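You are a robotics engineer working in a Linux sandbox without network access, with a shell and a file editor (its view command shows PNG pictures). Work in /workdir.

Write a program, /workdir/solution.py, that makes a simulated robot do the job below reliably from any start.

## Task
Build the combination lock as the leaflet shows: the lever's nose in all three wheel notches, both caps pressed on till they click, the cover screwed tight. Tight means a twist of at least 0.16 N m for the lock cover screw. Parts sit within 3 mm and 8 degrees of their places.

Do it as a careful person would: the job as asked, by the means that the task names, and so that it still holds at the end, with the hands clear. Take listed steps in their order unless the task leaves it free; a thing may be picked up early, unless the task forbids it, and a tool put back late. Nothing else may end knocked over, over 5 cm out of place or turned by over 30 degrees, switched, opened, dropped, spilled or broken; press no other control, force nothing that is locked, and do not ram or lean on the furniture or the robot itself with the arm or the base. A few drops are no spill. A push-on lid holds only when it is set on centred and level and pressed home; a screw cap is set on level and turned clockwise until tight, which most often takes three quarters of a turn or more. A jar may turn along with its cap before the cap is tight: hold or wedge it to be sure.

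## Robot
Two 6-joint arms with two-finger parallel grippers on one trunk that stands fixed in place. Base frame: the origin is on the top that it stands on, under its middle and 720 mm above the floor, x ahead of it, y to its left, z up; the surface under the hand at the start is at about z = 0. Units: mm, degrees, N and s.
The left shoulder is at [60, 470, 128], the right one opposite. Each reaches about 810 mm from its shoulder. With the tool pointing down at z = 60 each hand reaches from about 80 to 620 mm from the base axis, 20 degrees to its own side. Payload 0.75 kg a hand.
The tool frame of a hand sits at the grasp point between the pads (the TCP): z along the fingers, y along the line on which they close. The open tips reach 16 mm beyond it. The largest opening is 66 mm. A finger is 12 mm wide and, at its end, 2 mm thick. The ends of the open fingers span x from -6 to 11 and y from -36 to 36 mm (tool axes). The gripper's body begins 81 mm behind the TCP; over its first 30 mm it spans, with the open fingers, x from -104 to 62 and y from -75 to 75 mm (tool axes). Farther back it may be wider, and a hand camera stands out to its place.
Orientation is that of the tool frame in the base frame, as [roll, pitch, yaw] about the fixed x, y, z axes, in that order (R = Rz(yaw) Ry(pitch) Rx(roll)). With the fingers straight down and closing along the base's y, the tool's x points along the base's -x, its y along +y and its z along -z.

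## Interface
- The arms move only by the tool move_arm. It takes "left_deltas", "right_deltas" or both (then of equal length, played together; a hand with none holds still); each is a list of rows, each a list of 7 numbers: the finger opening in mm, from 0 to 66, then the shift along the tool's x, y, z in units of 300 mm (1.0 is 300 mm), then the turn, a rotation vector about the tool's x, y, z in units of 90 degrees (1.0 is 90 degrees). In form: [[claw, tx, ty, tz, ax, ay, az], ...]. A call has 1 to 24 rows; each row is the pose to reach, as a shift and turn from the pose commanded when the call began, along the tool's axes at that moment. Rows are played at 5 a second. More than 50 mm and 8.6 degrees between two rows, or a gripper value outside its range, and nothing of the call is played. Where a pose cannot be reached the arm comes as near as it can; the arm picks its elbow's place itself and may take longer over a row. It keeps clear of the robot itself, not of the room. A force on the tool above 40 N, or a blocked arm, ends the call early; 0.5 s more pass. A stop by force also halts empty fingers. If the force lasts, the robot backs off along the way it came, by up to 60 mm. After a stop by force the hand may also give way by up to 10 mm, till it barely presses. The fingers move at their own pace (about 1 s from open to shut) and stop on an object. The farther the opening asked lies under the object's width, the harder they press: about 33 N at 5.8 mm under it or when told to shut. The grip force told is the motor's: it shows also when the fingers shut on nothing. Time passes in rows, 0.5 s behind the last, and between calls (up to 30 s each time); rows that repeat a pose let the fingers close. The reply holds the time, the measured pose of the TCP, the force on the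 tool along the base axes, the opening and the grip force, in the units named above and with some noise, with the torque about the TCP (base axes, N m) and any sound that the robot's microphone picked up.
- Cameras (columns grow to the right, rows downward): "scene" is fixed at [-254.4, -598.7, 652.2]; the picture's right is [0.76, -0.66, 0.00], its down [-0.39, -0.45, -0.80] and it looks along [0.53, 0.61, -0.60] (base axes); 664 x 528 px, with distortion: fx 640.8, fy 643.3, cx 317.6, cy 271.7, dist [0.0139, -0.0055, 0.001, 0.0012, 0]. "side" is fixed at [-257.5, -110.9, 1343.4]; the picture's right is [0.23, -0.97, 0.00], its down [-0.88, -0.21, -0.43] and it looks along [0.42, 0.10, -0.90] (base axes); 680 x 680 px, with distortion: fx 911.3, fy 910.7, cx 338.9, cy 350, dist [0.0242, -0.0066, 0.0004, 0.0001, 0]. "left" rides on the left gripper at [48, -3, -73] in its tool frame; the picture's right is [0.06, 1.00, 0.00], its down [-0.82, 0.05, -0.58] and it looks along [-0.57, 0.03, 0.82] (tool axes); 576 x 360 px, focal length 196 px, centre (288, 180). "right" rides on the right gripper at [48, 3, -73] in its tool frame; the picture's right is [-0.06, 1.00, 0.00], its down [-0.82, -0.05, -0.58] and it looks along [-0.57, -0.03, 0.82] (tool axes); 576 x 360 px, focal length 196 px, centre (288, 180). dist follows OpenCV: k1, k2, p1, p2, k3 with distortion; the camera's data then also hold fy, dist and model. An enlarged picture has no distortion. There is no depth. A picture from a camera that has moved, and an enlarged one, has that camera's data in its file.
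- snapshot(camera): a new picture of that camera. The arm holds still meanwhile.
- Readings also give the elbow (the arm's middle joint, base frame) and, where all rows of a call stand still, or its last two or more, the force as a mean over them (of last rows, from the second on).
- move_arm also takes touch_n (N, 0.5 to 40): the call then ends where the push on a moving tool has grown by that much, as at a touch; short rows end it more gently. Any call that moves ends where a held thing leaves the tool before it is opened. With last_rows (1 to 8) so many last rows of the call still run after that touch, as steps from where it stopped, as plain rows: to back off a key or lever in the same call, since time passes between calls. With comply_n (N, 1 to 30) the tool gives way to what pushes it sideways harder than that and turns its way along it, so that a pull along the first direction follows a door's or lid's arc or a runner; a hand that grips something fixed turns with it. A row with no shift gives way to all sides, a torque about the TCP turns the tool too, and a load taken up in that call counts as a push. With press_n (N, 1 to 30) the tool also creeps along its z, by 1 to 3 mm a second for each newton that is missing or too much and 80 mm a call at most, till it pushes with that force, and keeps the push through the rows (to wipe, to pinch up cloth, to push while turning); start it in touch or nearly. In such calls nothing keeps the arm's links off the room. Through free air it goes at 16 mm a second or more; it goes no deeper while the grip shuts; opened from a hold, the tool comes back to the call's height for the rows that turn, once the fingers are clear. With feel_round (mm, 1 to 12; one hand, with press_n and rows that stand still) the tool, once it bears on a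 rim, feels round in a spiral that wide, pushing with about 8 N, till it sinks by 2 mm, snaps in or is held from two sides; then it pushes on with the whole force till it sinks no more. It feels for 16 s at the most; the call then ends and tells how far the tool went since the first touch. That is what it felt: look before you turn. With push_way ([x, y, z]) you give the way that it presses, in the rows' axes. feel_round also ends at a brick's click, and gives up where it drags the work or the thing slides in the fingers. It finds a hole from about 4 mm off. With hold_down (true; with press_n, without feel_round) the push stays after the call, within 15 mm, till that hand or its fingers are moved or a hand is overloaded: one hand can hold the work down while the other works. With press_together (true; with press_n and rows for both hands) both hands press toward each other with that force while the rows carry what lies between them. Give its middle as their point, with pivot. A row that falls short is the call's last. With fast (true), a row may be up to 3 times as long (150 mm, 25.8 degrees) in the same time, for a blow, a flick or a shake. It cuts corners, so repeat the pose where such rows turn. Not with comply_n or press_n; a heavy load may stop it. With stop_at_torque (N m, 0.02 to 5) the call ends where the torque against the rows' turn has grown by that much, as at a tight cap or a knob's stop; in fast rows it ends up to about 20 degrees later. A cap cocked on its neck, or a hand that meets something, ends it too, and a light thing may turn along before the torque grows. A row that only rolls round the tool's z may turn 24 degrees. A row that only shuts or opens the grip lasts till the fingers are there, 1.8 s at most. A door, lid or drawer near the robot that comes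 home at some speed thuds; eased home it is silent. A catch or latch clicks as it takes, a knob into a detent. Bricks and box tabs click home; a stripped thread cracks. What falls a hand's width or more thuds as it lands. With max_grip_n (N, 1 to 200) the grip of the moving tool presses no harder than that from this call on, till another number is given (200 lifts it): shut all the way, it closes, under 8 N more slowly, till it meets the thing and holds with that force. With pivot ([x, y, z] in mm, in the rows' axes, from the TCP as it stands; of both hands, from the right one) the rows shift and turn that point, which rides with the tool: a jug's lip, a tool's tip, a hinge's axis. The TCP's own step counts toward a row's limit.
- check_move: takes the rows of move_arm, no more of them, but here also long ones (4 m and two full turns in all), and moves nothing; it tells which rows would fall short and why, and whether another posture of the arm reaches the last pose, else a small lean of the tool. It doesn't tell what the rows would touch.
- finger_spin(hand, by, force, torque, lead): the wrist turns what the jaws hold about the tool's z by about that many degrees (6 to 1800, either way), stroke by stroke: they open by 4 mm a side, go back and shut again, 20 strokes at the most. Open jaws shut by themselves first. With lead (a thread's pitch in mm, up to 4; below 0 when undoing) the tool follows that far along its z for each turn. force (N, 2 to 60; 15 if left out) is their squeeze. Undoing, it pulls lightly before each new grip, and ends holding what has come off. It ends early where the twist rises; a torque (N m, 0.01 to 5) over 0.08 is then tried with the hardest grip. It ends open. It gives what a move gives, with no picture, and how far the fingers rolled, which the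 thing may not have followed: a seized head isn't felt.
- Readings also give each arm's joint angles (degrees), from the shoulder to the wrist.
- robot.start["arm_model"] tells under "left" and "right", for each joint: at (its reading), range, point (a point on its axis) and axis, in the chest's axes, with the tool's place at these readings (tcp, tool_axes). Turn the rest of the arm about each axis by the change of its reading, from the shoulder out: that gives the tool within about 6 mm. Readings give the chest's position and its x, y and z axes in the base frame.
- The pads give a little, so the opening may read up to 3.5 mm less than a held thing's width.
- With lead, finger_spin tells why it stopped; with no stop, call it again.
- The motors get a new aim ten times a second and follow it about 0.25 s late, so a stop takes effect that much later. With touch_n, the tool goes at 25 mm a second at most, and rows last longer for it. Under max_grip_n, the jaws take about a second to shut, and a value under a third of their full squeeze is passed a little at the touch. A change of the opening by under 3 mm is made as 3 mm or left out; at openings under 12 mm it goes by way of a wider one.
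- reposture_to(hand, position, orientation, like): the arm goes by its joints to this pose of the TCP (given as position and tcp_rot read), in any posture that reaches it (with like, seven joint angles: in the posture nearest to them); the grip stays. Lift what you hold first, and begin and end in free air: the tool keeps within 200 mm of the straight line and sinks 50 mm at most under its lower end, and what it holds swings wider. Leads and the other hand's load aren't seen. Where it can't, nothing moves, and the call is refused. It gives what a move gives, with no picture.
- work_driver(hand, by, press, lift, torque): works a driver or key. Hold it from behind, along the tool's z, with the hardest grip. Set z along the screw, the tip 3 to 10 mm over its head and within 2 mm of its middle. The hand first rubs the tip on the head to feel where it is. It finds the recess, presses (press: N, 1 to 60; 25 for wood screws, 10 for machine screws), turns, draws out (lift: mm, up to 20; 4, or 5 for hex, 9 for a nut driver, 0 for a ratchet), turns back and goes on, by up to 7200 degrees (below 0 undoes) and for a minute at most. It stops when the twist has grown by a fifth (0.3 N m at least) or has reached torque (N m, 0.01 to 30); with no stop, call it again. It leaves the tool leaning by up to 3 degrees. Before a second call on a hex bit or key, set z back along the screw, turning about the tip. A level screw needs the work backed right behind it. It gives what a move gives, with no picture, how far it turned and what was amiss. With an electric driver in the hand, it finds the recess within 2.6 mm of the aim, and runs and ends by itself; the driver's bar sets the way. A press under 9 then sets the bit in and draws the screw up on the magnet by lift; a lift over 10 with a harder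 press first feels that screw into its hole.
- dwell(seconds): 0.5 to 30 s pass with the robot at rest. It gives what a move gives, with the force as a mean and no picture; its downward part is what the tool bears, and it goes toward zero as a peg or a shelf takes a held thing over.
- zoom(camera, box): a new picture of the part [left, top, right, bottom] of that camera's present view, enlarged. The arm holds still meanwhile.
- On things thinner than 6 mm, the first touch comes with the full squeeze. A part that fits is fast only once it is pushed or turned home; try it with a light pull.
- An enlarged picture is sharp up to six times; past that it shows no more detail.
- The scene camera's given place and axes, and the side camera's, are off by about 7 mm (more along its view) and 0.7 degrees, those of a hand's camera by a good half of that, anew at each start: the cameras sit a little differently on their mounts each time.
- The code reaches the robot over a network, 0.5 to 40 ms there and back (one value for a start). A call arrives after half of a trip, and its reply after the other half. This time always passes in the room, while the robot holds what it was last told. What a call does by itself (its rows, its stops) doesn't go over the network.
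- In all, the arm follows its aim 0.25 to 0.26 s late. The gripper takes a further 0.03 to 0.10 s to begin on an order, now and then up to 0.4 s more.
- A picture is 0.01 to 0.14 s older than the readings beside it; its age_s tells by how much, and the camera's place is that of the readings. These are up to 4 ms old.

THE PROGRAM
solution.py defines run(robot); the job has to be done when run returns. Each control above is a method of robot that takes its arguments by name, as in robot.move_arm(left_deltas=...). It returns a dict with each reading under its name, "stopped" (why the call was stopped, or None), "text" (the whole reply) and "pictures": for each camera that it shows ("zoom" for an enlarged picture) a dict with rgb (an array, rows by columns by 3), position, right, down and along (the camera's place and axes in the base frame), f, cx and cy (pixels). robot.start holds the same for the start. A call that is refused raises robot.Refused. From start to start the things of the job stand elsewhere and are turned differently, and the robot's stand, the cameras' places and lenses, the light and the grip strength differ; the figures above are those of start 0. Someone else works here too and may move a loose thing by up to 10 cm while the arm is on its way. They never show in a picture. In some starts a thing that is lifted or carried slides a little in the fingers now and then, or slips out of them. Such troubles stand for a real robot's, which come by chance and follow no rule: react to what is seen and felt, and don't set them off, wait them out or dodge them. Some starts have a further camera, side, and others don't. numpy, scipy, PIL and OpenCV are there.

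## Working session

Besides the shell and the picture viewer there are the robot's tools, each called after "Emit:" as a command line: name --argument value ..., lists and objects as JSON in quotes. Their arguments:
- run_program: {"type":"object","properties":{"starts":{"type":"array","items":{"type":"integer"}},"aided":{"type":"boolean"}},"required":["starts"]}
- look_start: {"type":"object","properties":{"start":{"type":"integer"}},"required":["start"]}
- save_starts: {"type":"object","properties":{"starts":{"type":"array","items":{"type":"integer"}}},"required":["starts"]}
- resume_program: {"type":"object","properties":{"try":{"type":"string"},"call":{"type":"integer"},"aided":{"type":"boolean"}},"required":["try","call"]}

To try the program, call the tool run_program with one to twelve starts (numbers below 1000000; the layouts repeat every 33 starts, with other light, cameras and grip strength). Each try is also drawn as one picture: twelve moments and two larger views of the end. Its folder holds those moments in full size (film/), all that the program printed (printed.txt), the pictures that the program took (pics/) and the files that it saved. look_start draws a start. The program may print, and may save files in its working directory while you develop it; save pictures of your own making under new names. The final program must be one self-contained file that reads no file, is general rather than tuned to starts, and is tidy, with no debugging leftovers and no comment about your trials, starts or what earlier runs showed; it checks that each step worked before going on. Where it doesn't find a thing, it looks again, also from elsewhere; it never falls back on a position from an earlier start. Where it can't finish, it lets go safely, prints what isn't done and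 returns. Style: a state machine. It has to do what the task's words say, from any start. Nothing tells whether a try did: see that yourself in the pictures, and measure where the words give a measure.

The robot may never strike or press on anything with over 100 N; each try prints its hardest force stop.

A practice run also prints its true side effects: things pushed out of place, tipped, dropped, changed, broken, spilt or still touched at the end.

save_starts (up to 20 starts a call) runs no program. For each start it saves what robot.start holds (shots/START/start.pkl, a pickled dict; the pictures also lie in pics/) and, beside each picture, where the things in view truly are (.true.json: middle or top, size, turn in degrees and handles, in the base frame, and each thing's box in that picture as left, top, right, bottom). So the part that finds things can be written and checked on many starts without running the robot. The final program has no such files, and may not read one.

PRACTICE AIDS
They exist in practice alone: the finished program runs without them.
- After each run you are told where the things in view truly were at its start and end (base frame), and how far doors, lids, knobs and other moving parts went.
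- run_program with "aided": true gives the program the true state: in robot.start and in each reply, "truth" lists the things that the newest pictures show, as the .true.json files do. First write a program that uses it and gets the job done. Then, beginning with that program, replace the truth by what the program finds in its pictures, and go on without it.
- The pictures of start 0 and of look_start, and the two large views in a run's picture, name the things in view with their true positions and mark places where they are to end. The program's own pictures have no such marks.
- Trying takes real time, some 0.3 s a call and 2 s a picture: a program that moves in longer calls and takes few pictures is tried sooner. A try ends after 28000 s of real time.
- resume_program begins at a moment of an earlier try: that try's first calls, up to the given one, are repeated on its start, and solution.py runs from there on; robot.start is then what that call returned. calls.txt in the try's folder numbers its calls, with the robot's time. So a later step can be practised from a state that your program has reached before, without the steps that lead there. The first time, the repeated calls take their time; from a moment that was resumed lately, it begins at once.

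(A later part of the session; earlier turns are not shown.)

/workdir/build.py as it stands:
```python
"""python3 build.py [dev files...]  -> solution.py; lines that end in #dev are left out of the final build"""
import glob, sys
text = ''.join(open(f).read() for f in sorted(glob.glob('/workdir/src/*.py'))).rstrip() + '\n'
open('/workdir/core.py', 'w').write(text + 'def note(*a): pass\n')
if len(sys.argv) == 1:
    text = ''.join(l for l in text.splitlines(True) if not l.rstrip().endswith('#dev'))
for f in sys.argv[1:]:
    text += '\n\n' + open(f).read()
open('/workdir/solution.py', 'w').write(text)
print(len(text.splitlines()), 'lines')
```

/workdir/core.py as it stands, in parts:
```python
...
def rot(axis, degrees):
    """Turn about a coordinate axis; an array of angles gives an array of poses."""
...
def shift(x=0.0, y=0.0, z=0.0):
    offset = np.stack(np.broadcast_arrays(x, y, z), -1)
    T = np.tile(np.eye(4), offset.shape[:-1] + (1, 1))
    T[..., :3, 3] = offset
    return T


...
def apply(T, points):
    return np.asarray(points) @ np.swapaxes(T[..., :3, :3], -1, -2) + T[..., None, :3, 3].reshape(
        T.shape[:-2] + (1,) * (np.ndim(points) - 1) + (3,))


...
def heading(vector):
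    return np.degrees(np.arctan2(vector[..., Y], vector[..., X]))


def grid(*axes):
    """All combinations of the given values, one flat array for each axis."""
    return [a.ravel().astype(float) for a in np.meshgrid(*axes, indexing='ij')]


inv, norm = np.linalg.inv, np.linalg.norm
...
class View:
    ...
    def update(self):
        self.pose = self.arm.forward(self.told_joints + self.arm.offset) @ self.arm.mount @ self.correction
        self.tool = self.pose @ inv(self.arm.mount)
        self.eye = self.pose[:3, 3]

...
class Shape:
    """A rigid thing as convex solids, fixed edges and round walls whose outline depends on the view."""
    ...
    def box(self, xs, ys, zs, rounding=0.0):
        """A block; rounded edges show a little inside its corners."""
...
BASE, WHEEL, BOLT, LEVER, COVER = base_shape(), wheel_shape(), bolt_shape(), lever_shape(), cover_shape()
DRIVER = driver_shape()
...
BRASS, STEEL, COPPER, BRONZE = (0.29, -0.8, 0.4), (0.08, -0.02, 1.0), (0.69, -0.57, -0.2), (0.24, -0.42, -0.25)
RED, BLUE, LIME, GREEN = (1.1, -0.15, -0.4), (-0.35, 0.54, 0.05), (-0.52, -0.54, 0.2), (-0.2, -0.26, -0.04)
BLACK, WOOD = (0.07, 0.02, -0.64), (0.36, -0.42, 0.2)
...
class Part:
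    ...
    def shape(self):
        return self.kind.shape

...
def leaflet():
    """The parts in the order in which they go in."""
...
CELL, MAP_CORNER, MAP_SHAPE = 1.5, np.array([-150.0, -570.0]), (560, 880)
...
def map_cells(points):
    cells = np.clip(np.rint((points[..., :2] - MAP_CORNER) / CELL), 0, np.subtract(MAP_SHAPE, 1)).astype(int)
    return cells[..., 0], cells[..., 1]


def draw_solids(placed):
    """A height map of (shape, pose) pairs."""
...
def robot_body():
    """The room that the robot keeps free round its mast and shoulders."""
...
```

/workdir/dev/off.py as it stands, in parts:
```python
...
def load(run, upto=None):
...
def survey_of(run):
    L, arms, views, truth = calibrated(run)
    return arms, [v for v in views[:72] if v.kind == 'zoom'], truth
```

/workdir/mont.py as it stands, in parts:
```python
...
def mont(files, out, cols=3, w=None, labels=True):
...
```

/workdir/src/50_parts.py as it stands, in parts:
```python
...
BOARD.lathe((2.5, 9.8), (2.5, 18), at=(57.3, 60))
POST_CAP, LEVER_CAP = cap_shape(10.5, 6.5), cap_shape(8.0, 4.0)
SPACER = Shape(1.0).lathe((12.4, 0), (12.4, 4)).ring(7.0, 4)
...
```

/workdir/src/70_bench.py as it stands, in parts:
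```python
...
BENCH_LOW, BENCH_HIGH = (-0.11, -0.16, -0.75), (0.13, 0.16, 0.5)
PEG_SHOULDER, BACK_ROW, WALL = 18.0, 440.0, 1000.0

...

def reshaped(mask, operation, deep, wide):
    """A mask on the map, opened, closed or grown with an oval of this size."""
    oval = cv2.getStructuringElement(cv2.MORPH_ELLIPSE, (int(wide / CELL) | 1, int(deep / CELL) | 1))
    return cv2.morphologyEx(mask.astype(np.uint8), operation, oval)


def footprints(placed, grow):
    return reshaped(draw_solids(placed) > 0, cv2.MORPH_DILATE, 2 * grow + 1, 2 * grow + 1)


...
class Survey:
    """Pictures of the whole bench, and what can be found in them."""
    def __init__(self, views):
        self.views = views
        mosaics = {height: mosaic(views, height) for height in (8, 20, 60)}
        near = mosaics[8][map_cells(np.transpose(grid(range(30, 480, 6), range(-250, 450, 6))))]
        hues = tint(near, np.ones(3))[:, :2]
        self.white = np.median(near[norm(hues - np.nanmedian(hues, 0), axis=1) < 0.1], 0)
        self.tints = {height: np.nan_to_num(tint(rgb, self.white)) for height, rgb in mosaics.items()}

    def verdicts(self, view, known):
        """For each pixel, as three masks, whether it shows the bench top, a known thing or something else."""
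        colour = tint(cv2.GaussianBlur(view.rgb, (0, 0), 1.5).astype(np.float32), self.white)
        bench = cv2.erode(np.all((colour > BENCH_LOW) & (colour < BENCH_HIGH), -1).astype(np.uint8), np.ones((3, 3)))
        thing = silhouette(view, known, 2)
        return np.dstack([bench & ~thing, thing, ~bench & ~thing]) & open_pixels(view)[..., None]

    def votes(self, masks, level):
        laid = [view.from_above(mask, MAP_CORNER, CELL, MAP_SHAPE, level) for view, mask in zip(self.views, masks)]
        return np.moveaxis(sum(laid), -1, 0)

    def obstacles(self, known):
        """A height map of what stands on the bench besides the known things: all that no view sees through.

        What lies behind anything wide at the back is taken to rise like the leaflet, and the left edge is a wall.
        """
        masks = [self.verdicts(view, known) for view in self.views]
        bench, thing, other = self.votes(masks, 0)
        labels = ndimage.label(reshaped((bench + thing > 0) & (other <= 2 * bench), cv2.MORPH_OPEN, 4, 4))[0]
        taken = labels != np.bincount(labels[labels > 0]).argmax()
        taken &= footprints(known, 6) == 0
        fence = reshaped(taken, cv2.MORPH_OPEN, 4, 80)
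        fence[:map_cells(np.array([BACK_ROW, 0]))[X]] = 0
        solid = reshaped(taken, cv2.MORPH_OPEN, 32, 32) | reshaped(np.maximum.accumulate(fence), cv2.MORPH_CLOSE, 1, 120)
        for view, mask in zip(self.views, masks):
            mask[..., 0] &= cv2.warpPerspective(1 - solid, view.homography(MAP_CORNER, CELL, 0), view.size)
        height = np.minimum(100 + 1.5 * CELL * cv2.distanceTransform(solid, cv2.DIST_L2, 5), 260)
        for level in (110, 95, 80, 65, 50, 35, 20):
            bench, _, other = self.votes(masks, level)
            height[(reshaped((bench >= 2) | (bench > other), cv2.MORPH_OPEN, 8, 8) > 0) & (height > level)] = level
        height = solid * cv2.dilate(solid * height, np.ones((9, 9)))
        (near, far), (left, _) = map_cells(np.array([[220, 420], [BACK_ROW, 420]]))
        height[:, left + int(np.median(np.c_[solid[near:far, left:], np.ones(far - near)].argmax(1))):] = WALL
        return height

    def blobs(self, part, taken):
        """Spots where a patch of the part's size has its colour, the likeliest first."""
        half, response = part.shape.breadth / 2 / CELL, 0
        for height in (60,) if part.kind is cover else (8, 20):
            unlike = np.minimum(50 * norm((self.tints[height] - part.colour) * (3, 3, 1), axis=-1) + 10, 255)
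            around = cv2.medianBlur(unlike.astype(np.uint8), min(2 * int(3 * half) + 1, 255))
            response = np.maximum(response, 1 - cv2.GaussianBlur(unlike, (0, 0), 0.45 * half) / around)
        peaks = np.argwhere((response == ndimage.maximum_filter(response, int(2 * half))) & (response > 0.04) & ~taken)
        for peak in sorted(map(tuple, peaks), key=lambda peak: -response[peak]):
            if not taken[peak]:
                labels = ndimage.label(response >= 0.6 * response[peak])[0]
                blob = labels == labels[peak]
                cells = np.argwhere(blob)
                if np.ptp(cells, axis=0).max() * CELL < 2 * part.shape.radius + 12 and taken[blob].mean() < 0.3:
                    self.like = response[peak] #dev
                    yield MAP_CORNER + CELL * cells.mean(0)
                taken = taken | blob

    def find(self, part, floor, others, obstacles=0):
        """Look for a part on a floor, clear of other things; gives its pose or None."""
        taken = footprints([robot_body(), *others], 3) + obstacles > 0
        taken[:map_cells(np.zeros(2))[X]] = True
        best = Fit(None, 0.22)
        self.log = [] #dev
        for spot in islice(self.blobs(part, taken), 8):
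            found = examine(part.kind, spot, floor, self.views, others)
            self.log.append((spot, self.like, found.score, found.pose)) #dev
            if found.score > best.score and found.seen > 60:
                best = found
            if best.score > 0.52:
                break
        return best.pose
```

```bash
cd /workdir
sleep 420; cat /tmp/d0.txt /tmp/d1.txt
```

```text
026_start2 61s drir#0/1 L65 s54 | levr#0/8 L76 s46>34 | scr1#2/8 L33 s38>34 | scr2#1/8 L42 s34>30
026_start5 58s drir#0/1 L62 s52 | bolt#1/8 L45 s26>16 !!d21a179t0 | scr1#1/8 L25 s34>26 | scr2#5/8 L17 s26>19 !!d117a150t76
026_start10 40s drir#0/1 L66 s61 | bolt#2/3 L43 s60>25 | sprg#7/8 L25 s39>33 !!d399a90t90 | scr1#4/8 L38 s38>28 | scr2#2/8 L44 s28>25 !!d555a102t76
026_start14 50s drir#0/1 L66 s54 | sprg#2/3 L27 s60>26 | scr1#3/8 L25 s34>32 | scr2#1/8 L30 s32>25 !!d2a10t76
026_start16 44s drir#0/1 L68 s54 | bolt#2/3 L53 s53>21 | copper wheel:NONE | levp#0/8 L69 s40>36 | sprg#1/8 L53 s32>29 !!d618a90t90 | scr1#6/8 L30 s36>26 !!d151a104t180 | scr2#6/8 L28 s26>21 !!d430a71t76
026_start18 43s drir#0/1 L63 s56 | levp#0/8 L76 s49>24 !!d0a180t180 | sprg#0/8 L52 s44>39 !!d580a90t90 | scr1#2/8 L34 s45>44 | scr2#3/8 L32 s44>44
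008_start0 29s drir#0/1 L66 s63 | bolt#2/3 L36 s66>36 | sprg#6/8 L14 s33>25 !!d296a90t90 | scr1#2/8 L24 s43>24 | scr2#0/8 L56 s24>18 !!d366a128t76
008_start3 59s drir#0/1 L67 s60 | bolt#1/8 L48 s34>22 !!d3a0t0 | copper wheel:NONE | sprg#2/8 L31 s50>49 !!d514a90t0 | scr1#2/8 L28 s41>37 | scr2#0/8 L36 s37>23 !!d120a102t76
008_start8 35s drir#0/1 L61 s60 | bolt#1/2 L48 s62>17 !!d10a11t13 | levp#0/1 L77 s53 !!d0a180t180 | sprg#0/8 L54 s35>28 !!d615a87t90 | scr1#0/8 L26 s38>38 | scr2#1/8 L24 s38>34 !!d205a82t76
008_start11 33s drir#0/1 L65 s61 | copper wheel:NONE | scr1#3/8 L23 s43>42 | scr2#6/8 L16 s42>31
008_start19 69s drir#0/1 L63 s59 | copper wheel:NONE | levr#0/8 L68 s45>39 | sprg#3/4 L26 s53>45 | scr2#6/8 L22 s33>28
008_start22 40s drir#0/1 L64 s60 | bolt#0/1 L57 s59 !!d10a16t15 | copper wheel:NONE | levr#3/8 L44 s29>28 !!d558a98t90 | spacer 3:NONE | sprg#3/4 L38 s68>29 | scr1#4/8 L29 s29>24 !!d508a111t76 | scr2#7/8 L23 s40>24
026_start4 37s drir#0/1 L68 s61 | spa1#0/1 L56 s65 !!d6a0t0 | sprg#1/8 L36 s35>23 !!d231a90t90 | scr1#0/8 L55 s24>21 !!d375a112t76 | scr2#7/8 L23 s43>21
026_start6 78s drir#0/1 L66 s55 | levr#0/8 L85 s48>39 | scr1#0/8 L41 s36>33 | scr2#2/8 L27 s33>19
026_start12 42s drir#0/1 L64 s64 | sprg#0/8 L50 s38>32 !!d502a90t90 | scr1#1/8 L30 s50>49 | scr2#0/8 L36 s49>40
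026_start15 58s drir#0/1 L66 s57 | sprg#3/4 L29 s65>23 | scr1#1/8 L41 s40>35 | scr2#4/8 L21 s35>31
026_start17 49s drir#0/1 L65 s60 | bolt#3/8 L48 s28>24 !!d5a0t0 | sprg#4/5 L28 s62>33 | scr1#5/8 L21 s43>42 | scr2#3/8 L41 s42>26
026_start21 38s drir#0/1 L64 s60 | sprg#0/8 L36 s26>24 !!d298a90t90 | scr1#3/8 L30 s29>26 !!d364a12t76 | scr2#7/8 L21 s39>26 !!d127a104t180
008_start1 44s drir#0/1 L61 s63 | bolt#2/3 L42 s56>31 | posp#0/8 L75 s49>39 !!d1a180t90 | scr1#5/8 L17 s43>38 | scr2#2/8 L26 s38>35
008_start7 33s drir#0/1 L70 s58 | copper wheel:NONE | sprg#5/6 L23 s66>34 | scr2#7/8 L22 s33>28 !!d334a98t76
008_start9 53s drir#0/1 L61 s56 | bolt#2/8 L42 s46>17 | levr#0/8 L81 s48>34 | sprg#4/5 L34 s55>21 | scr1#6/8 L23 s31>25 | scr2#5/8 L25 s25>24 !!d217a64t76
008_start13 36s drir#0/1 L72 s59 | bolt#2/3 L49 s64>28 | copper wheel:NONE | sprg#6/7 L23 s62>44 | scr1#6/8 L23 s46>37 | scr2#1/8 L38 s37>30
008_start20 31s drir#0/1 L67 s64 | sprg#1/8 L33 s28>27 !!d596a90t90 | scr1#4/8 L27 s44>35 | scr2#3/8 L29 s35>23
```

```bash
cd /workdir && cat /tmp/c4.py | cut -c1-220; cat > /tmp/f1.py <<'EOF'
from dev.off import *
for run in RUNS:
    out,obst,cols=pickle.load(open(f'/tmp/det_{run}.pkl','rb')); R=pickle.load(open(f'/tmp/ref_{run}.pkl','rb')); line=[]
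    for p in leaflet():
        if p.name not in out:
            r=R[p.name]; line.append(f'MISS {p.name} {np.round(r[4]["centre"])}'); continue
        m=apply(out[p.name],p.shape.middle); refs=[v for k,v in R.items() if k.rstrip(' 123')==p.name.rstrip(' 123')]
        if not refs: line.append(f'noref {p.name} {m.round()}'); continue
        r=min(refs,key=lambda v:norm(apply(v[0],p.shape.middle)-m))
        if norm(apply(r[0],p.shape.middle)-m)>15: line.append(f'{p.name} {m.round()} true {np.round(r[4]["centre"])} {r[1]:.2f}')
    print(run,' | '.join(line))
EOF
./py -W ignore /tmp/f1.py
```

```text
from dev.off import *
ims=[]
for run in sys.argv[1:]:
    arms,views,truth=survey_of(run); R=pickle.load(open(f'/tmp/ref_{run}.pkl','rb')); out,H,cols=pickle.load(open(f'/tmp/det_{run}.pkl','rb'))
    S=Survey(views); things={p.name:p for p in [Part('base',base,BRONZE),Part('tray',tray,WOOD),Part('board',board,WOOD),Part('driver',driver,RED)]+leaflet()}
    loose=[(things[k].shape,T) for k,T in out.items() if things[k].kind not in (tray,board,screw,spring)]
    m=np.nan_to_num(mosaic(views,8)); im=np.clip(m*100/S.white,0,255).astype('uint8')[...,::-1]
    col=cv2.applyColorMap(np.clip(H*1.6,0,255).astype('uint8'),cv2.COLORMAP_JET); im=np.where(H[...,None]>0,(im*.6+col*.4).astype('uint8'),im)
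    im=im[::-1,::-1].copy()
    for k,T in out.items():
        if things[k].kind in (screw,spring): continue
        for s in things[k].shape.solids:
            i,j=map_cells(apply(T,s)); cv2.polylines(im,[cv2.convexHull(np.c_[879-j,559-i].astype(np.int32))],True,(0,255,0))
    TK=(cv2.dilate((draw_solids([robot_body(),*loose])>0).astype("uint8"),np.ones((7,7)))|cv2.dilate((H>0).astype("uint8"),np.ones((9,9))))>0; TK[:100]=1
    for k,spot in enumerate(islice(S.blobs(things['screw 1'],TK),14)):
        i,j=map_cells(spot); cv2.circle(im,(879-j,559-i),9,(0,255,255),1); cv2.putText(im,str(k),(879-j+9,559-i),0,.45,(0,255,255),1)
    ims.append(im[40:])
mont(ims,'pics/m1.png',2)
026_start2 
026_start4 spring [ 199. -243.   15.] true [ 415. -321.    8.] 0.70 | screw 1 [548. 180.   4.] true [187.  63.   4.] 0.45
026_start5 bolt [  76. -195.   18.] true [  75. -175.   18.] 0.50 | screw 2 [  73. -145.    4.] true [ 191. -143.    4.] 0.33
026_start6 
026_start10 spring [572.  41.   7.] true [185. 136.   8.] 0.74 | screw 2 [591. 182.   5.] true [ 237. -241.   14.] 0.38
026_start12 spring [541. 307.   6.] true [ 496. -195.    8.] 0.65
026_start14 
026_start15 
026_start16 MISS copper wheel [203. 531.  21.] | spring [504. 397.   6.] true [ 157. -111.    8.] 0.66 | screw 1 [ 154. -113.    9.] true [ 308. -111.    4.] 0.34 | screw 2 [199. 537.  14.] true [ 91. 121.   4.] 0.42
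026_start17 
026_start18 spring [536. 253.   6.] true [ 168. -192.    8.] 0.73
026_start21 spring [342. -62.   5.] true [  97. -233.    8.] 0.80 | screw 1 [ 271. -488.    5.] true [ 177. -136.    4.] 0.44 | screw 2 [ 100. -234.    8.] true [ 177. -136.    4.] 0.44
008_start0 spring [ 101. -213.    6.] true [ 377. -324.    8.] 0.72 | screw 2 [542.  18.   5.] true [192. -88.   4.] 0.44
008_start1 
008_start3 MISS copper wheel [287. 355.  21.] | spring [284. 359.  16.] true [ 389. -146.    6.] 0.46 | screw 2 [ 386. -147.    5.] true [386. -29.   4.] 0.43
008_start7 MISS copper wheel [217. 435.  21.] | screw 2 [ 432. -398.    4.] true [ 141. -236.    4.] 0.42
008_start8 spring [472. 272.   6.] true [ 152. -254.    6.] 0.43 | screw 2 [470.  98.   4.] true [319. -38.   4.] 0.35
008_start9 screw 2 [537.  91.   4.] true [ 491. -121.    4.] 0.31
008_start11 MISS copper wheel [132. 318.  21.]
008_start13 MISS copper wheel [159. 297.  21.]
008_start19 MISS copper wheel [205. 334.  21.]
008_start20 spring [535. 157.   6.] true [ 106. -262.    8.] 0.72
008_start22 MISS copper wheel [180. 356.  21.] | MISS spacer 3 [361. 283.  20.] | lever [371. 269.  17.] true [ 247. -270.   17.] 0.25 | screw 1 [177. 367.  15.] true [  95. -135.    4.] 0.39
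```

```bash
cd /workdir && ./py -W ignore /tmp/c4.py 026_start10 008_start7 026_start21 008_start0
```

```text
(no output)
```

View /workdir/pics/m1.png

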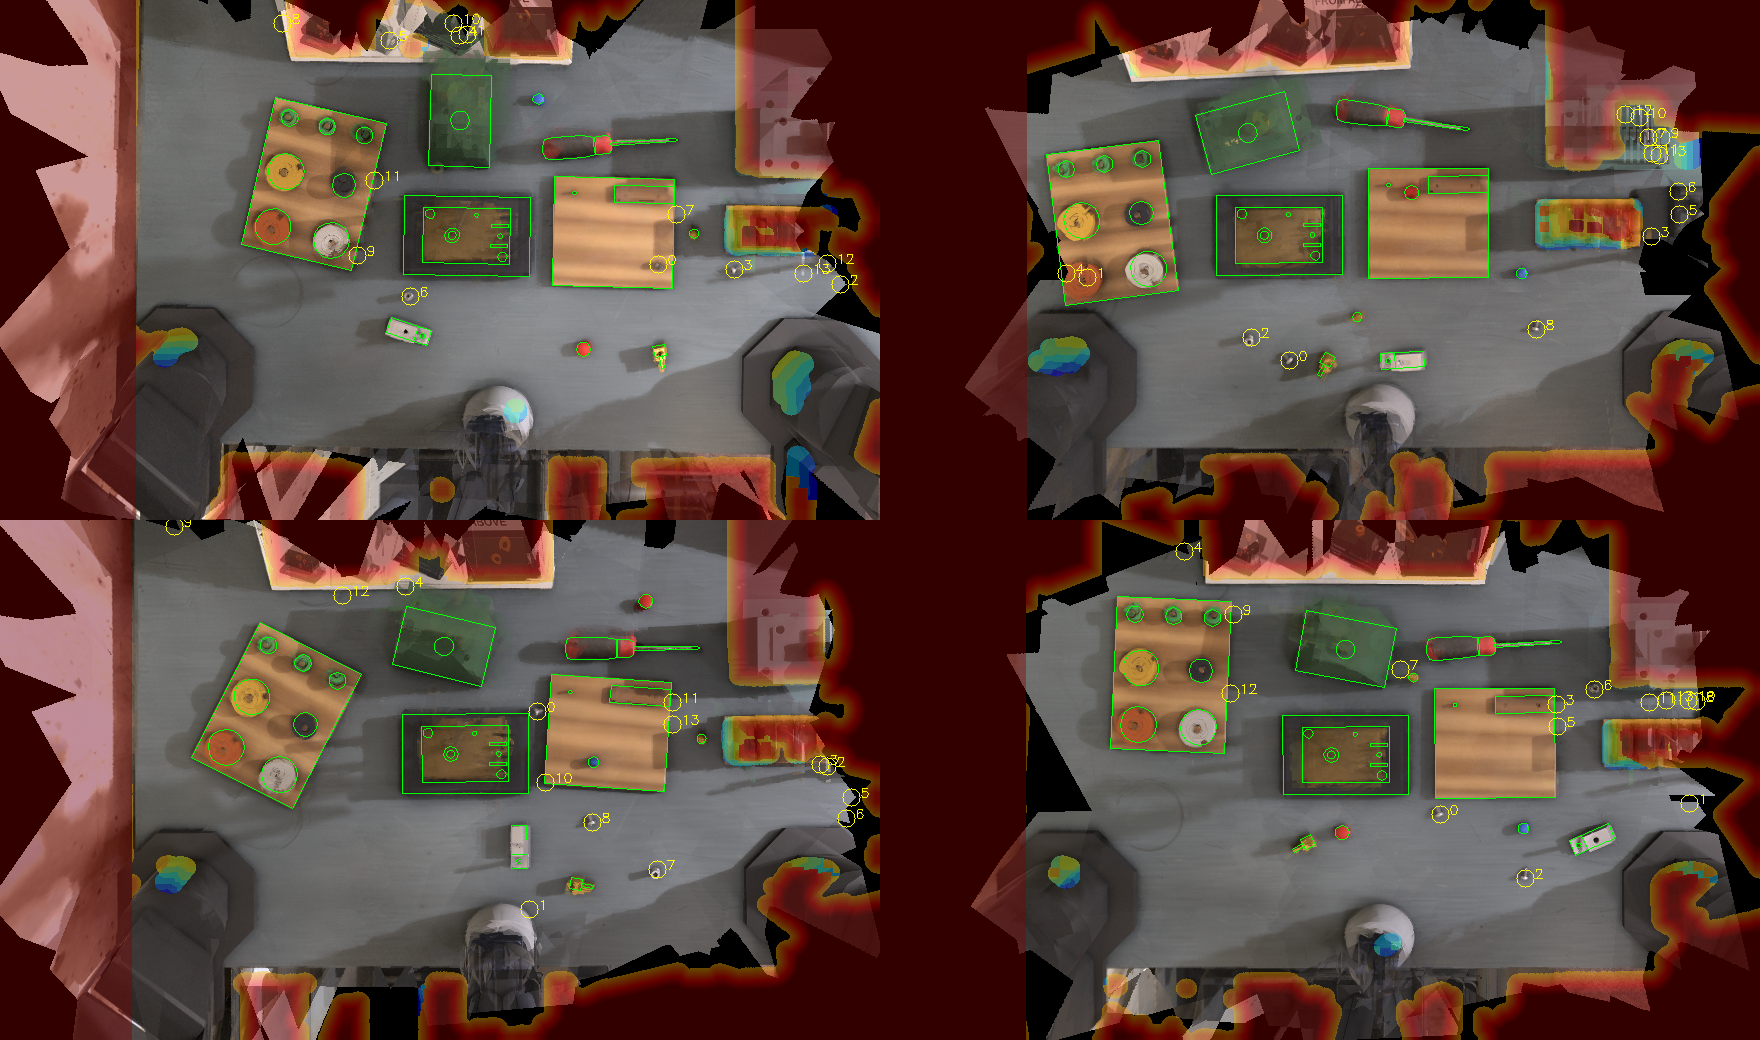

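```bash
cd /workdir && cat > /tmp/e1.py <<'EOF'
from dev.ed import sub, cut
f='src/70_bench.py'
sub(f,("for height in (8, 20, 60)}","for height in (5, 15, 24, 60)}"),("mosaics[8][","mosaics[5]["))
cut(f,"    def obstacles(self, known):","        for view, mask in zip(self.views, masks):\n            mask[..., 0] &=",'''    def leaflet(self):
        """The room taken by the leaflet, which leans back from its white lower margin."""
        white = np.clip(self.tints[5][..., 2], 0, 0.8) * (norm(self.tints[5][..., :2], axis=-1) < 0.2)
        x, y, turn = grid(range(BACK_ROW, 620, 4), range(-200, 500, 15), np.arange(-9, 10, 1.5))
        poses, margin = shift(x, y) @ rot(Z, turn), np.transpose(grid([4], range(-210, 211, 14), [0]))
        on, before = (white[map_cells(apply(poses, margin - (back, 0, 0)))].mean(1) for back in (0, 9))
        return LEAFLET, poses[np.argmax(2 * on - before)]

    def obstacles(self, known):
        """A height map of what stands on the bench besides the known things: all that no view sees through.

        The bench's left edge is taken for a wall.
        """
        masks = [self.verdicts(view, known) for view in self.views]
        bench, thing, other = self.votes(masks, 0)
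        labels = ndimage.label(reshaped((bench + thing > 0) & (other <= 2 * bench), cv2.MORPH_OPEN, 4, 4))[0]
        taken = (labels != np.bincount(labels[labels > 0]).argmax()) & (footprints(known, 6) == 0)
        solid = reshaped(taken, cv2.MORPH_OPEN, 32, 32)
''')
sub(f,("        height = solid * cv2.dilate(solid * height, np.ones((9, 9)))\n","        height = np.maximum(solid * cv2.dilate(solid * height, np.ones((9, 9))), draw_solids([self.leaflet()]))\n"),
("BACK_ROW, WALL = 18.0, 440.0,","BACK_ROW, WALL = 18.0, 440,"))
cut(f,"    def blobs(self, part, taken):","    def find(self",'''    def blobs(self, part, taken):
        """Spots where a patch no larger than the part has its colour, the likeliest first."""
        half, reach, response = part.shape.breadth / 2 / CELL, int(1.2 * part.shape.radius / CELL) + 4, 0
        for height in (60,) if part.kind is cover else (5, 15, 24):
            unlike = np.minimum(50 * norm((self.tints[height] - part.colour) * (3, 3, 1), axis=-1) + 10, 255)
            unlike = cv2.GaussianBlur(unlike.astype(np.float32), (0, 0), 0.3 * half)
            around = np.min([cv2.morphologyEx(unlike, cv2.MORPH_CLOSE, bar(reach, turn)) for turn in range(0, 180, 30)], 0)
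            response = np.maximum(response, 1 - unlike / around)
        peaks = np.argwhere((response == ndimage.maximum_filter(response, int(2 * half))) & (response > 0.04) & ~taken)
        for peak in sorted(map(tuple, peaks), key=lambda peak: -response[peak]):
            if not taken[peak]:
                labels = ndimage.label(response >= 0.5 * response[peak])[0]
                blob = labels == labels[peak]
                taken = taken | blob
                self.like = response[peak] #dev
                yield MAP_CORNER + CELL * np.argwhere(blob).mean(0)

''')
sub(f,("def footprints(",'''def bar(reach, turn):
    ends = np.rint(reach * (1 + np.outer((-1, 1), rot(Z, turn)[:2, X]))).astype(int).tolist()
    return cv2.line(np.zeros((2 * reach + 1, 2 * reach + 1), np.uint8), *ends, 1)


def footprints('''))
sub('src/50_parts.py',("POST_CAP, LEVER_CAP =","LEAFLET = Shape(200.0)\nfor slab in range(10):\n    LEAFLET.box((16 * slab - 4, 300), (-232, 232), (0, 26 * (slab + 1)))\nPOST_CAP, LEVER_CAP ="))
EOF
./py /tmp/e1.py && python3 build.py && cat > /tmp/p1.py <<'EOF'
from dev.off import *
for run in RUNS[int(sys.argv[1])::2]:
    arms,views,truth=survey_of(run); S=Survey(views)
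    pickle.dump((S.white,{k:v.astype(np.float16) for k,v in S.tints.items()}),open(f'/tmp/tints_{run}.pkl','wb'))
    T=S.leaflet()[1]; print(run,T[:2,3],heading(T[:3,0]).round(1),end=' | ',flush=True)
EOF
time (./py -W ignore /tmp/p1.py 0 & ./py -W ignore /tmp/p1.py 1; wait)
```

```text
1521 lines
026_start2 [532.  40.] 0.0 | 026_start4 [544.  40.] -1.5 | 026_start5 [520.  55.] 3.0 | 026_start6 [536.  40.] -1.5 | 026_start10 [536. 115.] 0.0 | 026_start12 [536. 115.] 1.5 | 026_start14 [524. 115.] -1.5 | 026_start15 [540.  40.] 0.0 | 026_start16 [516. 205.] 4.5 | 026_start17 [496. 100.] 1.5 | 026_start18 [532.  40.] 0.0 | 026_start21 [528. 130.] 0.0 | 008_start0 [536.  40.] 0.0 | 008_start1 [520.  10.] 0.0 | 008_start3 [536.  40.] 1.5 | 008_start7 [516. 175.] 3.0 | 008_start8 [476.  70.] 1.5 | 008_start9 [544.  40.] 0.0 | 008_start11 [524.  25.] 0.0 | 008_start13 [532.  55.] 0.0 | 008_start19 [528. 115.] 1.5 | 008_start20 [532. 115.] 0.0 | 008_start22 [492. -50.] -3.0 | 
real	0m48.668s
user	1m30.863s
sys	0m2.355s
```

```bash
cd /workdir && cat > /tmp/p2.py <<'EOF'
from dev.off import *
for run in RUNS[int(sys.argv[1])::2]:
    S=Survey.__new__(Survey); S.white,t=pickle.load(open(f'/tmp/tints_{run}.pkl','rb')); S.tints={k:v.astype(np.float32) for k,v in t.items()}
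    R=pickle.load(open(f'/tmp/ref_{run}.pkl','rb')); out,H,cols=pickle.load(open(f'/tmp/det_{run}.pkl','rb'))
    H=H+draw_solids([S.leaflet()])
    things=[Part('base',base,BRONZE),Part('board',board,WOOD),Part('tray',tray,WOOD),Part('driver',driver,RED)]+leaflet()
    things=things[:3]+sorted(things[3:],key=lambda p:-p.shape.radius); loose=[]; line=[]; t0=time.time()
    for p in things:
        p.pose=R[p.name][0] if p.name in R else out.get(p.name)
        if p.pose is None: continue
        if p.name in ('spacer 2','spacer 3','screw 2'): continue
        same=[R[k][0] for k in R if k.rstrip(' 123')==p.name.rstrip(' 123')] or [p.pose]
        taken=footprints([robot_body(),*loose],3)+(H if p.shape.radius<45 and p.kind is not wheel else 0)>0; taken[:100]=1
        c=[(s,S.like) for s in islice(S.blobs(p,taken),12)]
        mids=[apply(T,p.shape.middle)[:2] for T in same]; mids=[m for i,m in enumerate(mids) if all(norm(m-q)>3 for q in mids[:i])]
        res=[]
        for m in mids:
            d=[norm(s-m) for s,l in c]; k=int(np.argmin(d)); res.append((k,d[k],c[k][1]))
        rival=max([l for s,l in c if min(norm(s-m) for m in mids)>6*p.shape.grain],default=0)
        if max(r[0] for r in res)>=len(res) or max(r[1] for r in res)>5*p.shape.grain: line.append(f'{p.name[:6]} '+','.join(f'#{k}d{d:.0f}L{100*l:.0f}' for k,d,l in res)+f'>{rival*100:.0f}')
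        if p.kind not in (tray,board): loose+=[(p.shape,T) for T in same]
    print(run[4:],'%.0fs'%(time.time()-t0),' | '.join(line),flush=True)
EOF
(./py -W ignore /tmp/p2.py 0 & ./py -W ignore /tmp/p2.py 1; wait)
```

```text
start2 5s base #2d5L74>100 | tray #1d4L66>68 | driver #1d10L77>80 | bolt #5d4L30>57 | spring #3d1L45>51 | screw  #11d2L17,#2d2L49>53
start4 5s base #2d6L70>100 | tray #1d4L66>71 | bolt #5d5L31>60 | steel  #2d1L46>61 | spacer #0d7L65,#1d2L61,#2d1L61>21 | spring #11d2L21>45 | screw  #4d6L34,#2d5L39>39
start5 5s base #2d4L75>100 | driver #1d12L75>78 | bolt #1d12L52>62 | steel  #1d1L47>48 | spring #1d2L35>36 | screw  #0d5L40,#8d4L17>33
start6 5s base #2d3L75>100 | board #1d2L63>65 | driver #1d12L77>78 | bolt #1d2L48>54 | brass  #1d4L62>66 | steel  #2d1L44>56
start10 5s base #2d3L73>100 | board #1d3L63>64 | driver #1d11L79>82 | bolt #2d1L34>65 | steel  #1d1L52>59 | lever #1d4L71>79 | spring #4d1L30>50 | screw  #3d1L32,#5d1L26>49
start12 5s base #2d5L74>100 | board #1d2L61>64 | driver #1d13L77>81 | bolt #1d8L53>54 | steel  #5d2L39>62 | lever #1d4L72>72 | spring #4d3L29>55 | screw  #5d2L20,#2d7L35>47
start14 4s base #2d4L74>100 | tray #1d5L66>68 | bolt #1d4L54>56 | steel  #5d2L43>58 | lever #1d3L76>79 | spring #3d1L28>40 | screw  #0d6L42,#2d4L35>39
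start15 4s base #2d5L74>100 | tray #1d5L66>67 | driver #1d12L78>80 | bolt #3d4L50>62 | steel  #2d0L47>55 | spring #3d1L30>38 | screw  #0d3L40,#2d5L30>35
start17 4s base #2d5L74>100 | board #1d1L63>66 | driver #1d11L77>81 | bolt #2d4L45>59 | steel  #3d1L40>43 | spring #3d4L38>42 | screw  #3d4L31,#0d2L42>35
start16 4s base #2d4L75>100 | tray #1d7L65>73 | driver #1d10L78>80 | bolt #2d3L56>66 | brass  #1d6L63>65 | spring #1d3L34>72 | screw  #3d5L32,#6d4L20>73
start21 4s base #2d6L76>100 | tray #1d2L65>68 | driver #1d8L76>76 | bolt #1d3L45>53 | steel  #2d1L44>49 | spring #7d1L21>35 | screw  #2d5L33,#0d1L39>37
start18 5s base #2d3L72>100 | tray #1d6L64>70 | driver #1d10L76>76 | bolt #2d4L42>59 | steel  #2d3L45>55 | spring #5d3L28>49 | screw  #1d6L45,#2d3L44>50
start1 4s base #2d5L76>100 | board #1d4L62>66 | driver #1d10L71>74 | bolt #1d2L50>53 | steel  #4d2L38>55 | spring #1d3L36>45 | screw  #11d2L14,#1d6L33>44
start0 5s base #2d7L78>100 | tray #1d4L65>68 | driver #1d11L76>80 | bolt #2d3L34>55 | steel  #3d1L43>54 | spring #3d1L21>32
start7 3s base #2d5L74>100 | tray #1d7L65>71 | driver #1d12L77>81 | bolt #1d9L47>61 | steel  #3d4L48>52
start3 5s base #2d1L74>100 | tray #1d4L65>73 | driver #1d10L78>81 | bolt #1d6L37>54 | steel  #2d3L41>57 | lever #1d7L71>77 | screw  #1d7L29,#0d7L32>24
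start9 4s base #2d6L75>100 | board #1d3L57>64 | driver #1d12L71>81 | bolt #1d3L46>55 | steel  #2d3L39>53 | screw  #8d1L19,#3d4L27>30
start13 4s base #2d5L75>100 | tray #1d7L65>73 | brass  #1d4L60>63 | steel  #1d3L36>51 | spring #3d2L29>41 | screw  #2d4L33,#3d3L33>23
start8 4s base #2d4L72>100 | tray #1d7L64>66 | driver #1d11L71>80 | bolt #1d6L45>56 | steel  #4d3L39>46 | spring #2d2L16>29
start20 4s base #2d6L75>100 | tray #1d5L66>69 | brass  #1d7L60>61 | steel  #3d4L43>51
start11 4s base #2d5L76>100 | tray #1d5L65>66 | driver #1d11L74>81 | steel  #6d3L33>52
start19 4s base #2d4L76>100 | board #1d1L66>67 | driver #1d11L73>81 | bolt #2d4L34>56 | steel  #4d3L42>46 | lever #1d4L72>75 | spring #1d1L36>40
start22 3s base #2d3L75>100 | tray #1d7L66>69 | driver #1d10L75>80 | steel  #4d3L35>48 | lever #1d12L62>80
```

```bash
cd /workdir && cat > /tmp/p3.py <<'EOF'
from dev.off import *
ims=[]
for run in sys.argv[1:]:
    S=Survey.__new__(Survey); S.white,t=pickle.load(open(f'/tmp/tints_{run}.pkl','rb')); S.tints={k:v.astype(np.float32) for k,v in t.items()}
    R=pickle.load(open(f'/tmp/ref_{run}.pkl','rb')); out,H,cols=pickle.load(open(f'/tmp/det_{run}.pkl','rb'))
    H=H+draw_solids([S.leaflet()])
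    P={p.name:p for p in leaflet()}
    loose=[(BASE,out['base']),(DRIVER,out['driver'])]+[(p.shape,R[p.name][0] if p.name in R and p.kind is not spacer else out.get(p.name,np.eye(4))) for p in P.values() if p.kind not in (screw,spring)]
    taken=footprints([robot_body(),*loose],3)+H>0; taken[:100]=1
    def rgb(t): return np.clip(90*np.exp(np.dstack([t[...,2]+t[...,1],t[...,2],t[...,2]+t[...,0]])),0,255).astype('uint8')
    c=[(s,S.like) for s in islice(S.blobs(P['screw 1'],taken),12)]
    true=[apply(R[k][0],P[k].shape.middle)[:2] for k in ('screw 1','screw 2','spring')]
    for s,l in c:
        i,j=map_cells(s); im=rgb(S.tints[5])[max(i-20,0):i+20,max(j-20,0):j+20]; im=cv2.resize(im,(140,140),interpolation=cv2.INTER_CUBIC)[::-1,::-1].copy()
        ok=min(norm(s-m) for m in true)<9
        cv2.putText(im,f'{100*l:.0f} {s[0]:.0f},{s[1]:.0f}',(2,12),0,.45,(0,255,0) if ok else (0,0,255),1); ims.append(im)
mont(ims,'pics/m1.png',12)
EOF
./py -W ignore /tmp/p3.py 026_start2 026_start4 026_start5 026_start10 026_start12 008_start1 008_start9 026_start16
```

```text
(no output)
```

View /workdir/pics/m1.png

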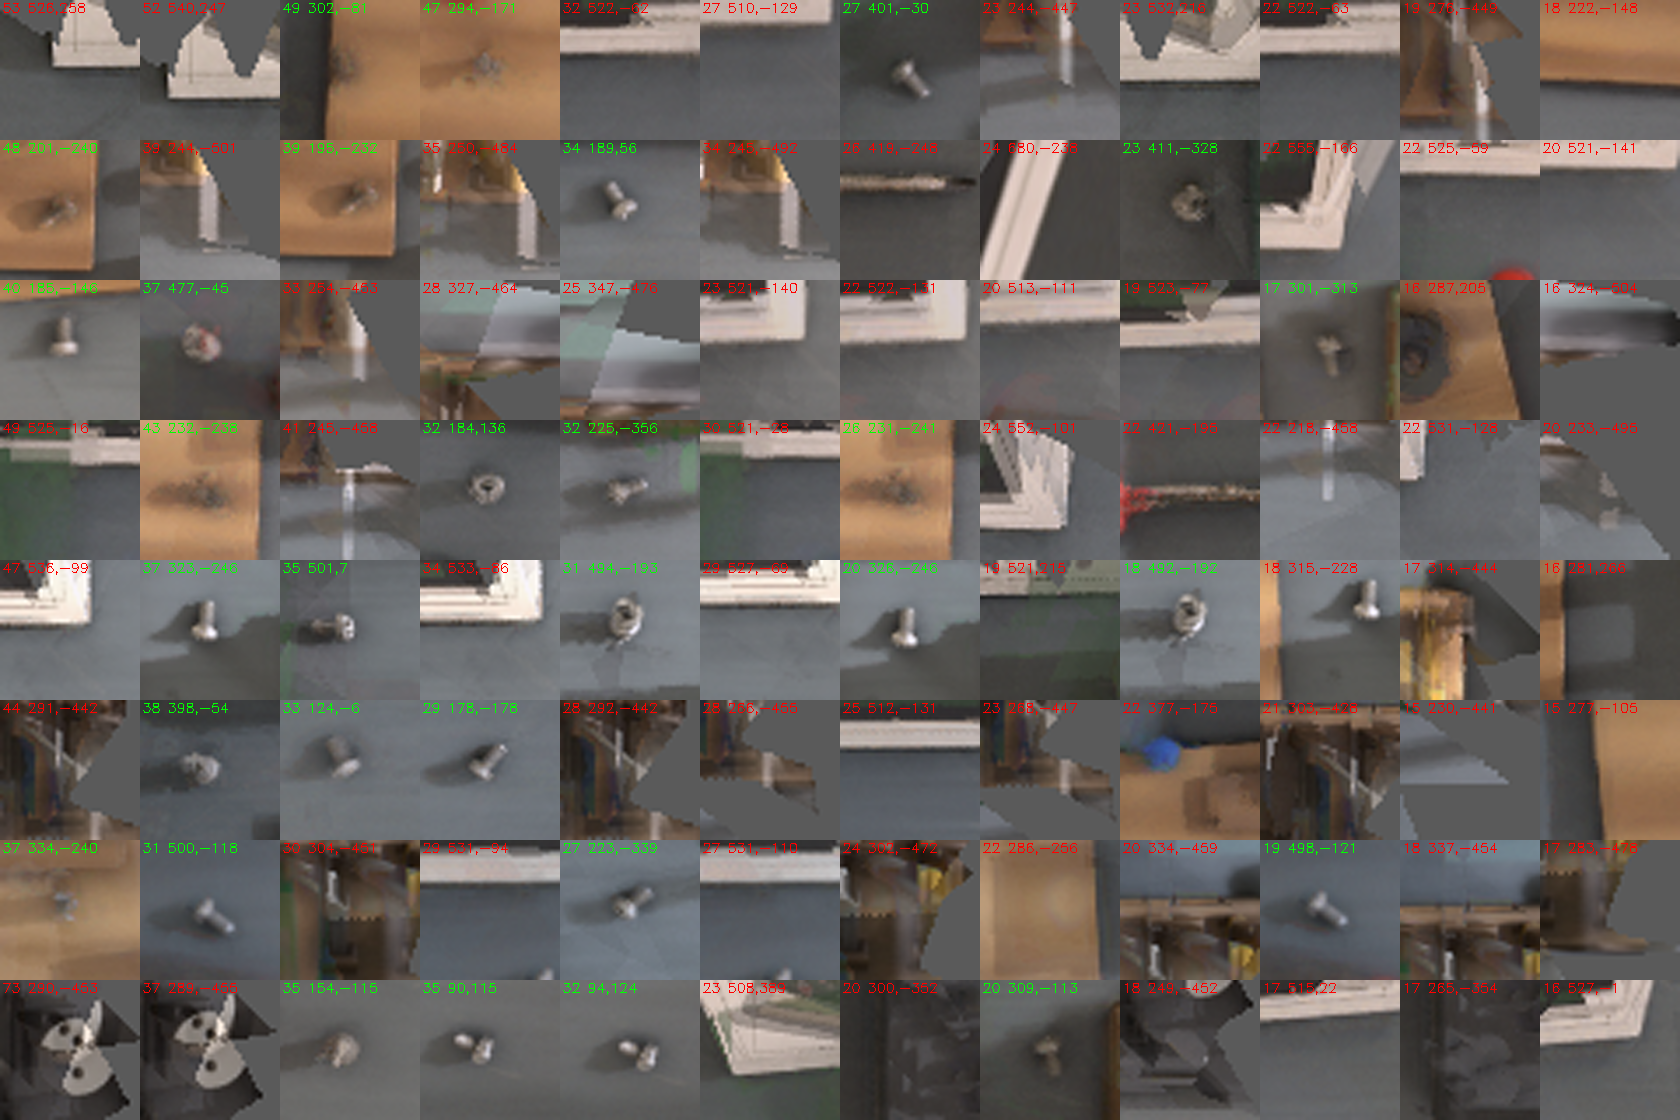

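```bash
cd /workdir && cat > /tmp/e1.py <<'EOF'
from dev.ed import sub, cut
f='src/70_bench.py'
sub(f,("    def blobs(self, part, taken):\n        \"\"\"Spots where a patch no larger than the part has its colour, the likeliest first.\"\"\"",
"    def blobs(self, part, taken, known):\n        \"\"\"Spots where a patch of the part's colour and size has plain or known surroundings, the likeliest first.\"\"\""),
("        peaks = np.argwhere((response ==","""        plain = (like_bench(self.tints[5]) & self.tints[5].any(-1) | known).astype(np.float32)
        inner, outer = (cv2.boxFilter(plain, -1, (size, size), normalize=False) for size in (2 * reach + 1, 2 * reach + 21))
        response = response * ((outer - inner) / ((2 * reach + 21) ** 2 - (2 * reach + 1) ** 2)) ** 2
        peaks = np.argwhere((response =="""),
("def reshaped(","def like_bench(tints):\n    return np.all((tints > BENCH_LOW) & (tints < BENCH_HIGH), -1)\n\n\ndef reshaped("),
("np.all((colour > BENCH_LOW) & (colour < BENCH_HIGH), -1).astype","like_bench(colour).astype"),
("self.blobs(part, taken), 8)","self.blobs(part, taken, footprints(others, 10) + floor > 0), 8)"),
("(16 * slab - 4, 300)","(16 * slab - 10, 300)".replace('-10','-10')) if 0 else ("BACK_ROW, WALL","BACK_ROW, WALL"))
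sub('src/50_parts.py',("(16 * slab - 4, 300)","(16 * slab - 8, 300)"))
sub('/tmp/p2.py',("S.blobs(p,taken)","S.blobs(p,taken,footprints(loose+fl,10)>0)"),("loose=[]; line","loose=[]; fl=[]; line"),("        if p.kind not in (tray","        if p.kind in (tray,board): fl.append(p.placed)\n        if p.kind not in (tray"))
EOF
./py /tmp/e1.py && python3 build.py && (./py -W ignore /tmp/p2.py 0 & ./py -W ignore /tmp/p2.py 1; wait)
```

```text
1528 lines
start2 5s base #1d5L40>53 | board #1d4L59>64 | driver #1d12L50>76 | bolt #2d4L34>57 | lever #1d2L64>79 | spring #1d1L45>47 | screw  #4d2L17,#0d2L49>18
start4 6s base #2d3L36>40 | tray #1d19L47>62 | bolt #2d4L31>58 | spacer #0d7L65,#2d2L59,#1d1L61>10 | spring #4d3L17>45 | screw  #4d3L19,#1d5L39>26
start5 6s base #1d3L37>44 | tray #1d3L47>52 | driver #2d12L38>76 | bolt #1d12L51>62 | lever #1d4L78>78 | spring #1d2L34>36 | screw  #0d5L40,#5d4L12>16
start6 6s base #2d2L35>41 | tray #1d20L48>59 | bolt #1d2L48>53 | brass  #1d4L62>66
start10 5s base #2d2L35>44 | board #1d5L60>63 | driver #1d12L67>76 | bolt #2d1L33>65 | lever #1d4L71>77 | spring #1d1L30>40 | screw  #4d0L21,#1d1L26>23
start12 6s base #1d2L37>50 | board #1d16L52>61 | driver #1d14L54>54 | bolt #1d9L53>54 | lever #1d4L72>72 | spring #1d3L29>35 | screw  #2d2L20,#1d7L29>18
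start14 5s base #1d2L38>41 | tray #1d9L56>67 | driver #1d12L47>47 | bolt #1d4L54>56 | lever #1d3L76>79 | spring #2d1L28>40
start15 5s base #2d2L37>42 | board #1d5L55>61 | driver #1d12L46>80 | bolt #1d4L50>62 | spring #1d1L30>38
start16 5s base #1d4L38>41 | tray #1d18L32>65 | driver #1d11L40>62 | bolt #1d2L54>61 | brass  #1d4L63>65 | screw  #1d5L32,#5d4L14>28
start17 4s base #2d6L37>48 | board #1d5L57>60 | driver #1d11L53>72 | bolt #1d4L45>57 | spring #2d4L26>39
start18 4s base #2d0L33>45 | cover #0d33L59>9 | bolt #1d4L42>59 | spring #3d3L28>43
start21 5s base #2d6L39>50 | bolt #1d3L45>53 | spring #3d1L21>34
start0 5s base #2d11L41>42 | tray #1d35L37>52 | driver #1d10L51>78 | bolt #2d3L34>55 | lever #1d3L78>80 | spring #3d3L18>32
start1 5s base #2d5L41>46 | board #1d10L54>55 | tray #1d10L48>50 | driver #1d11L43>54 | bolt #1d2L49>53 | screw  #5d2L14,#0d6L33>22
start3 5s base #2d4L39>43 | tray #1d18L47>71 | driver #1d10L61>77 | bolt #2d6L34>54 | screw  #1d7L29,#9d6L9>16
start7 5s base #1d10L38>42 | tray #1d29L28>58 | driver #1d11L52>74 | bolt #1d9L47>61 | screw  #7d3L8,#0d5L40>19
start8 4s base #2d4L37>46 | tray #1d12L46>53 | driver #1d10L45>47 | bolt #1d6L45>56 | spring #2d2L16>29
start9 4s base #1d7L42>47 | tray #1d22L45>46 | driver #1d12L52>71 | bolt #1d3L46>55 | screw  #3d1L19,#1d4L27>22
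start11 4s base #2d5L39>47 | driver #1d11L50>64
start13 4s base #2d9L36>42 | tray #1d11L54>64 | driver #2d12L32>73 | brass  #1d4L60>63 | spring #3d2L29>41 | screw  #2d4L33,#3d3L33>12
start19 5s base #2d3L38>48 | tray #1d10L51>55 | driver #1d10L57>65 | bolt #2d4L33>56 | lever #1d3L72>75 | spring #1d1L36>40
start20 4s base #1d10L49>50 | tray #1d21L47>66 | brass  #1d7L60>61
start22 5s base #1d5L38>48 | tray #1d18L43>60 | driver #1d10L52>60 | lever #1d12L62>80
```

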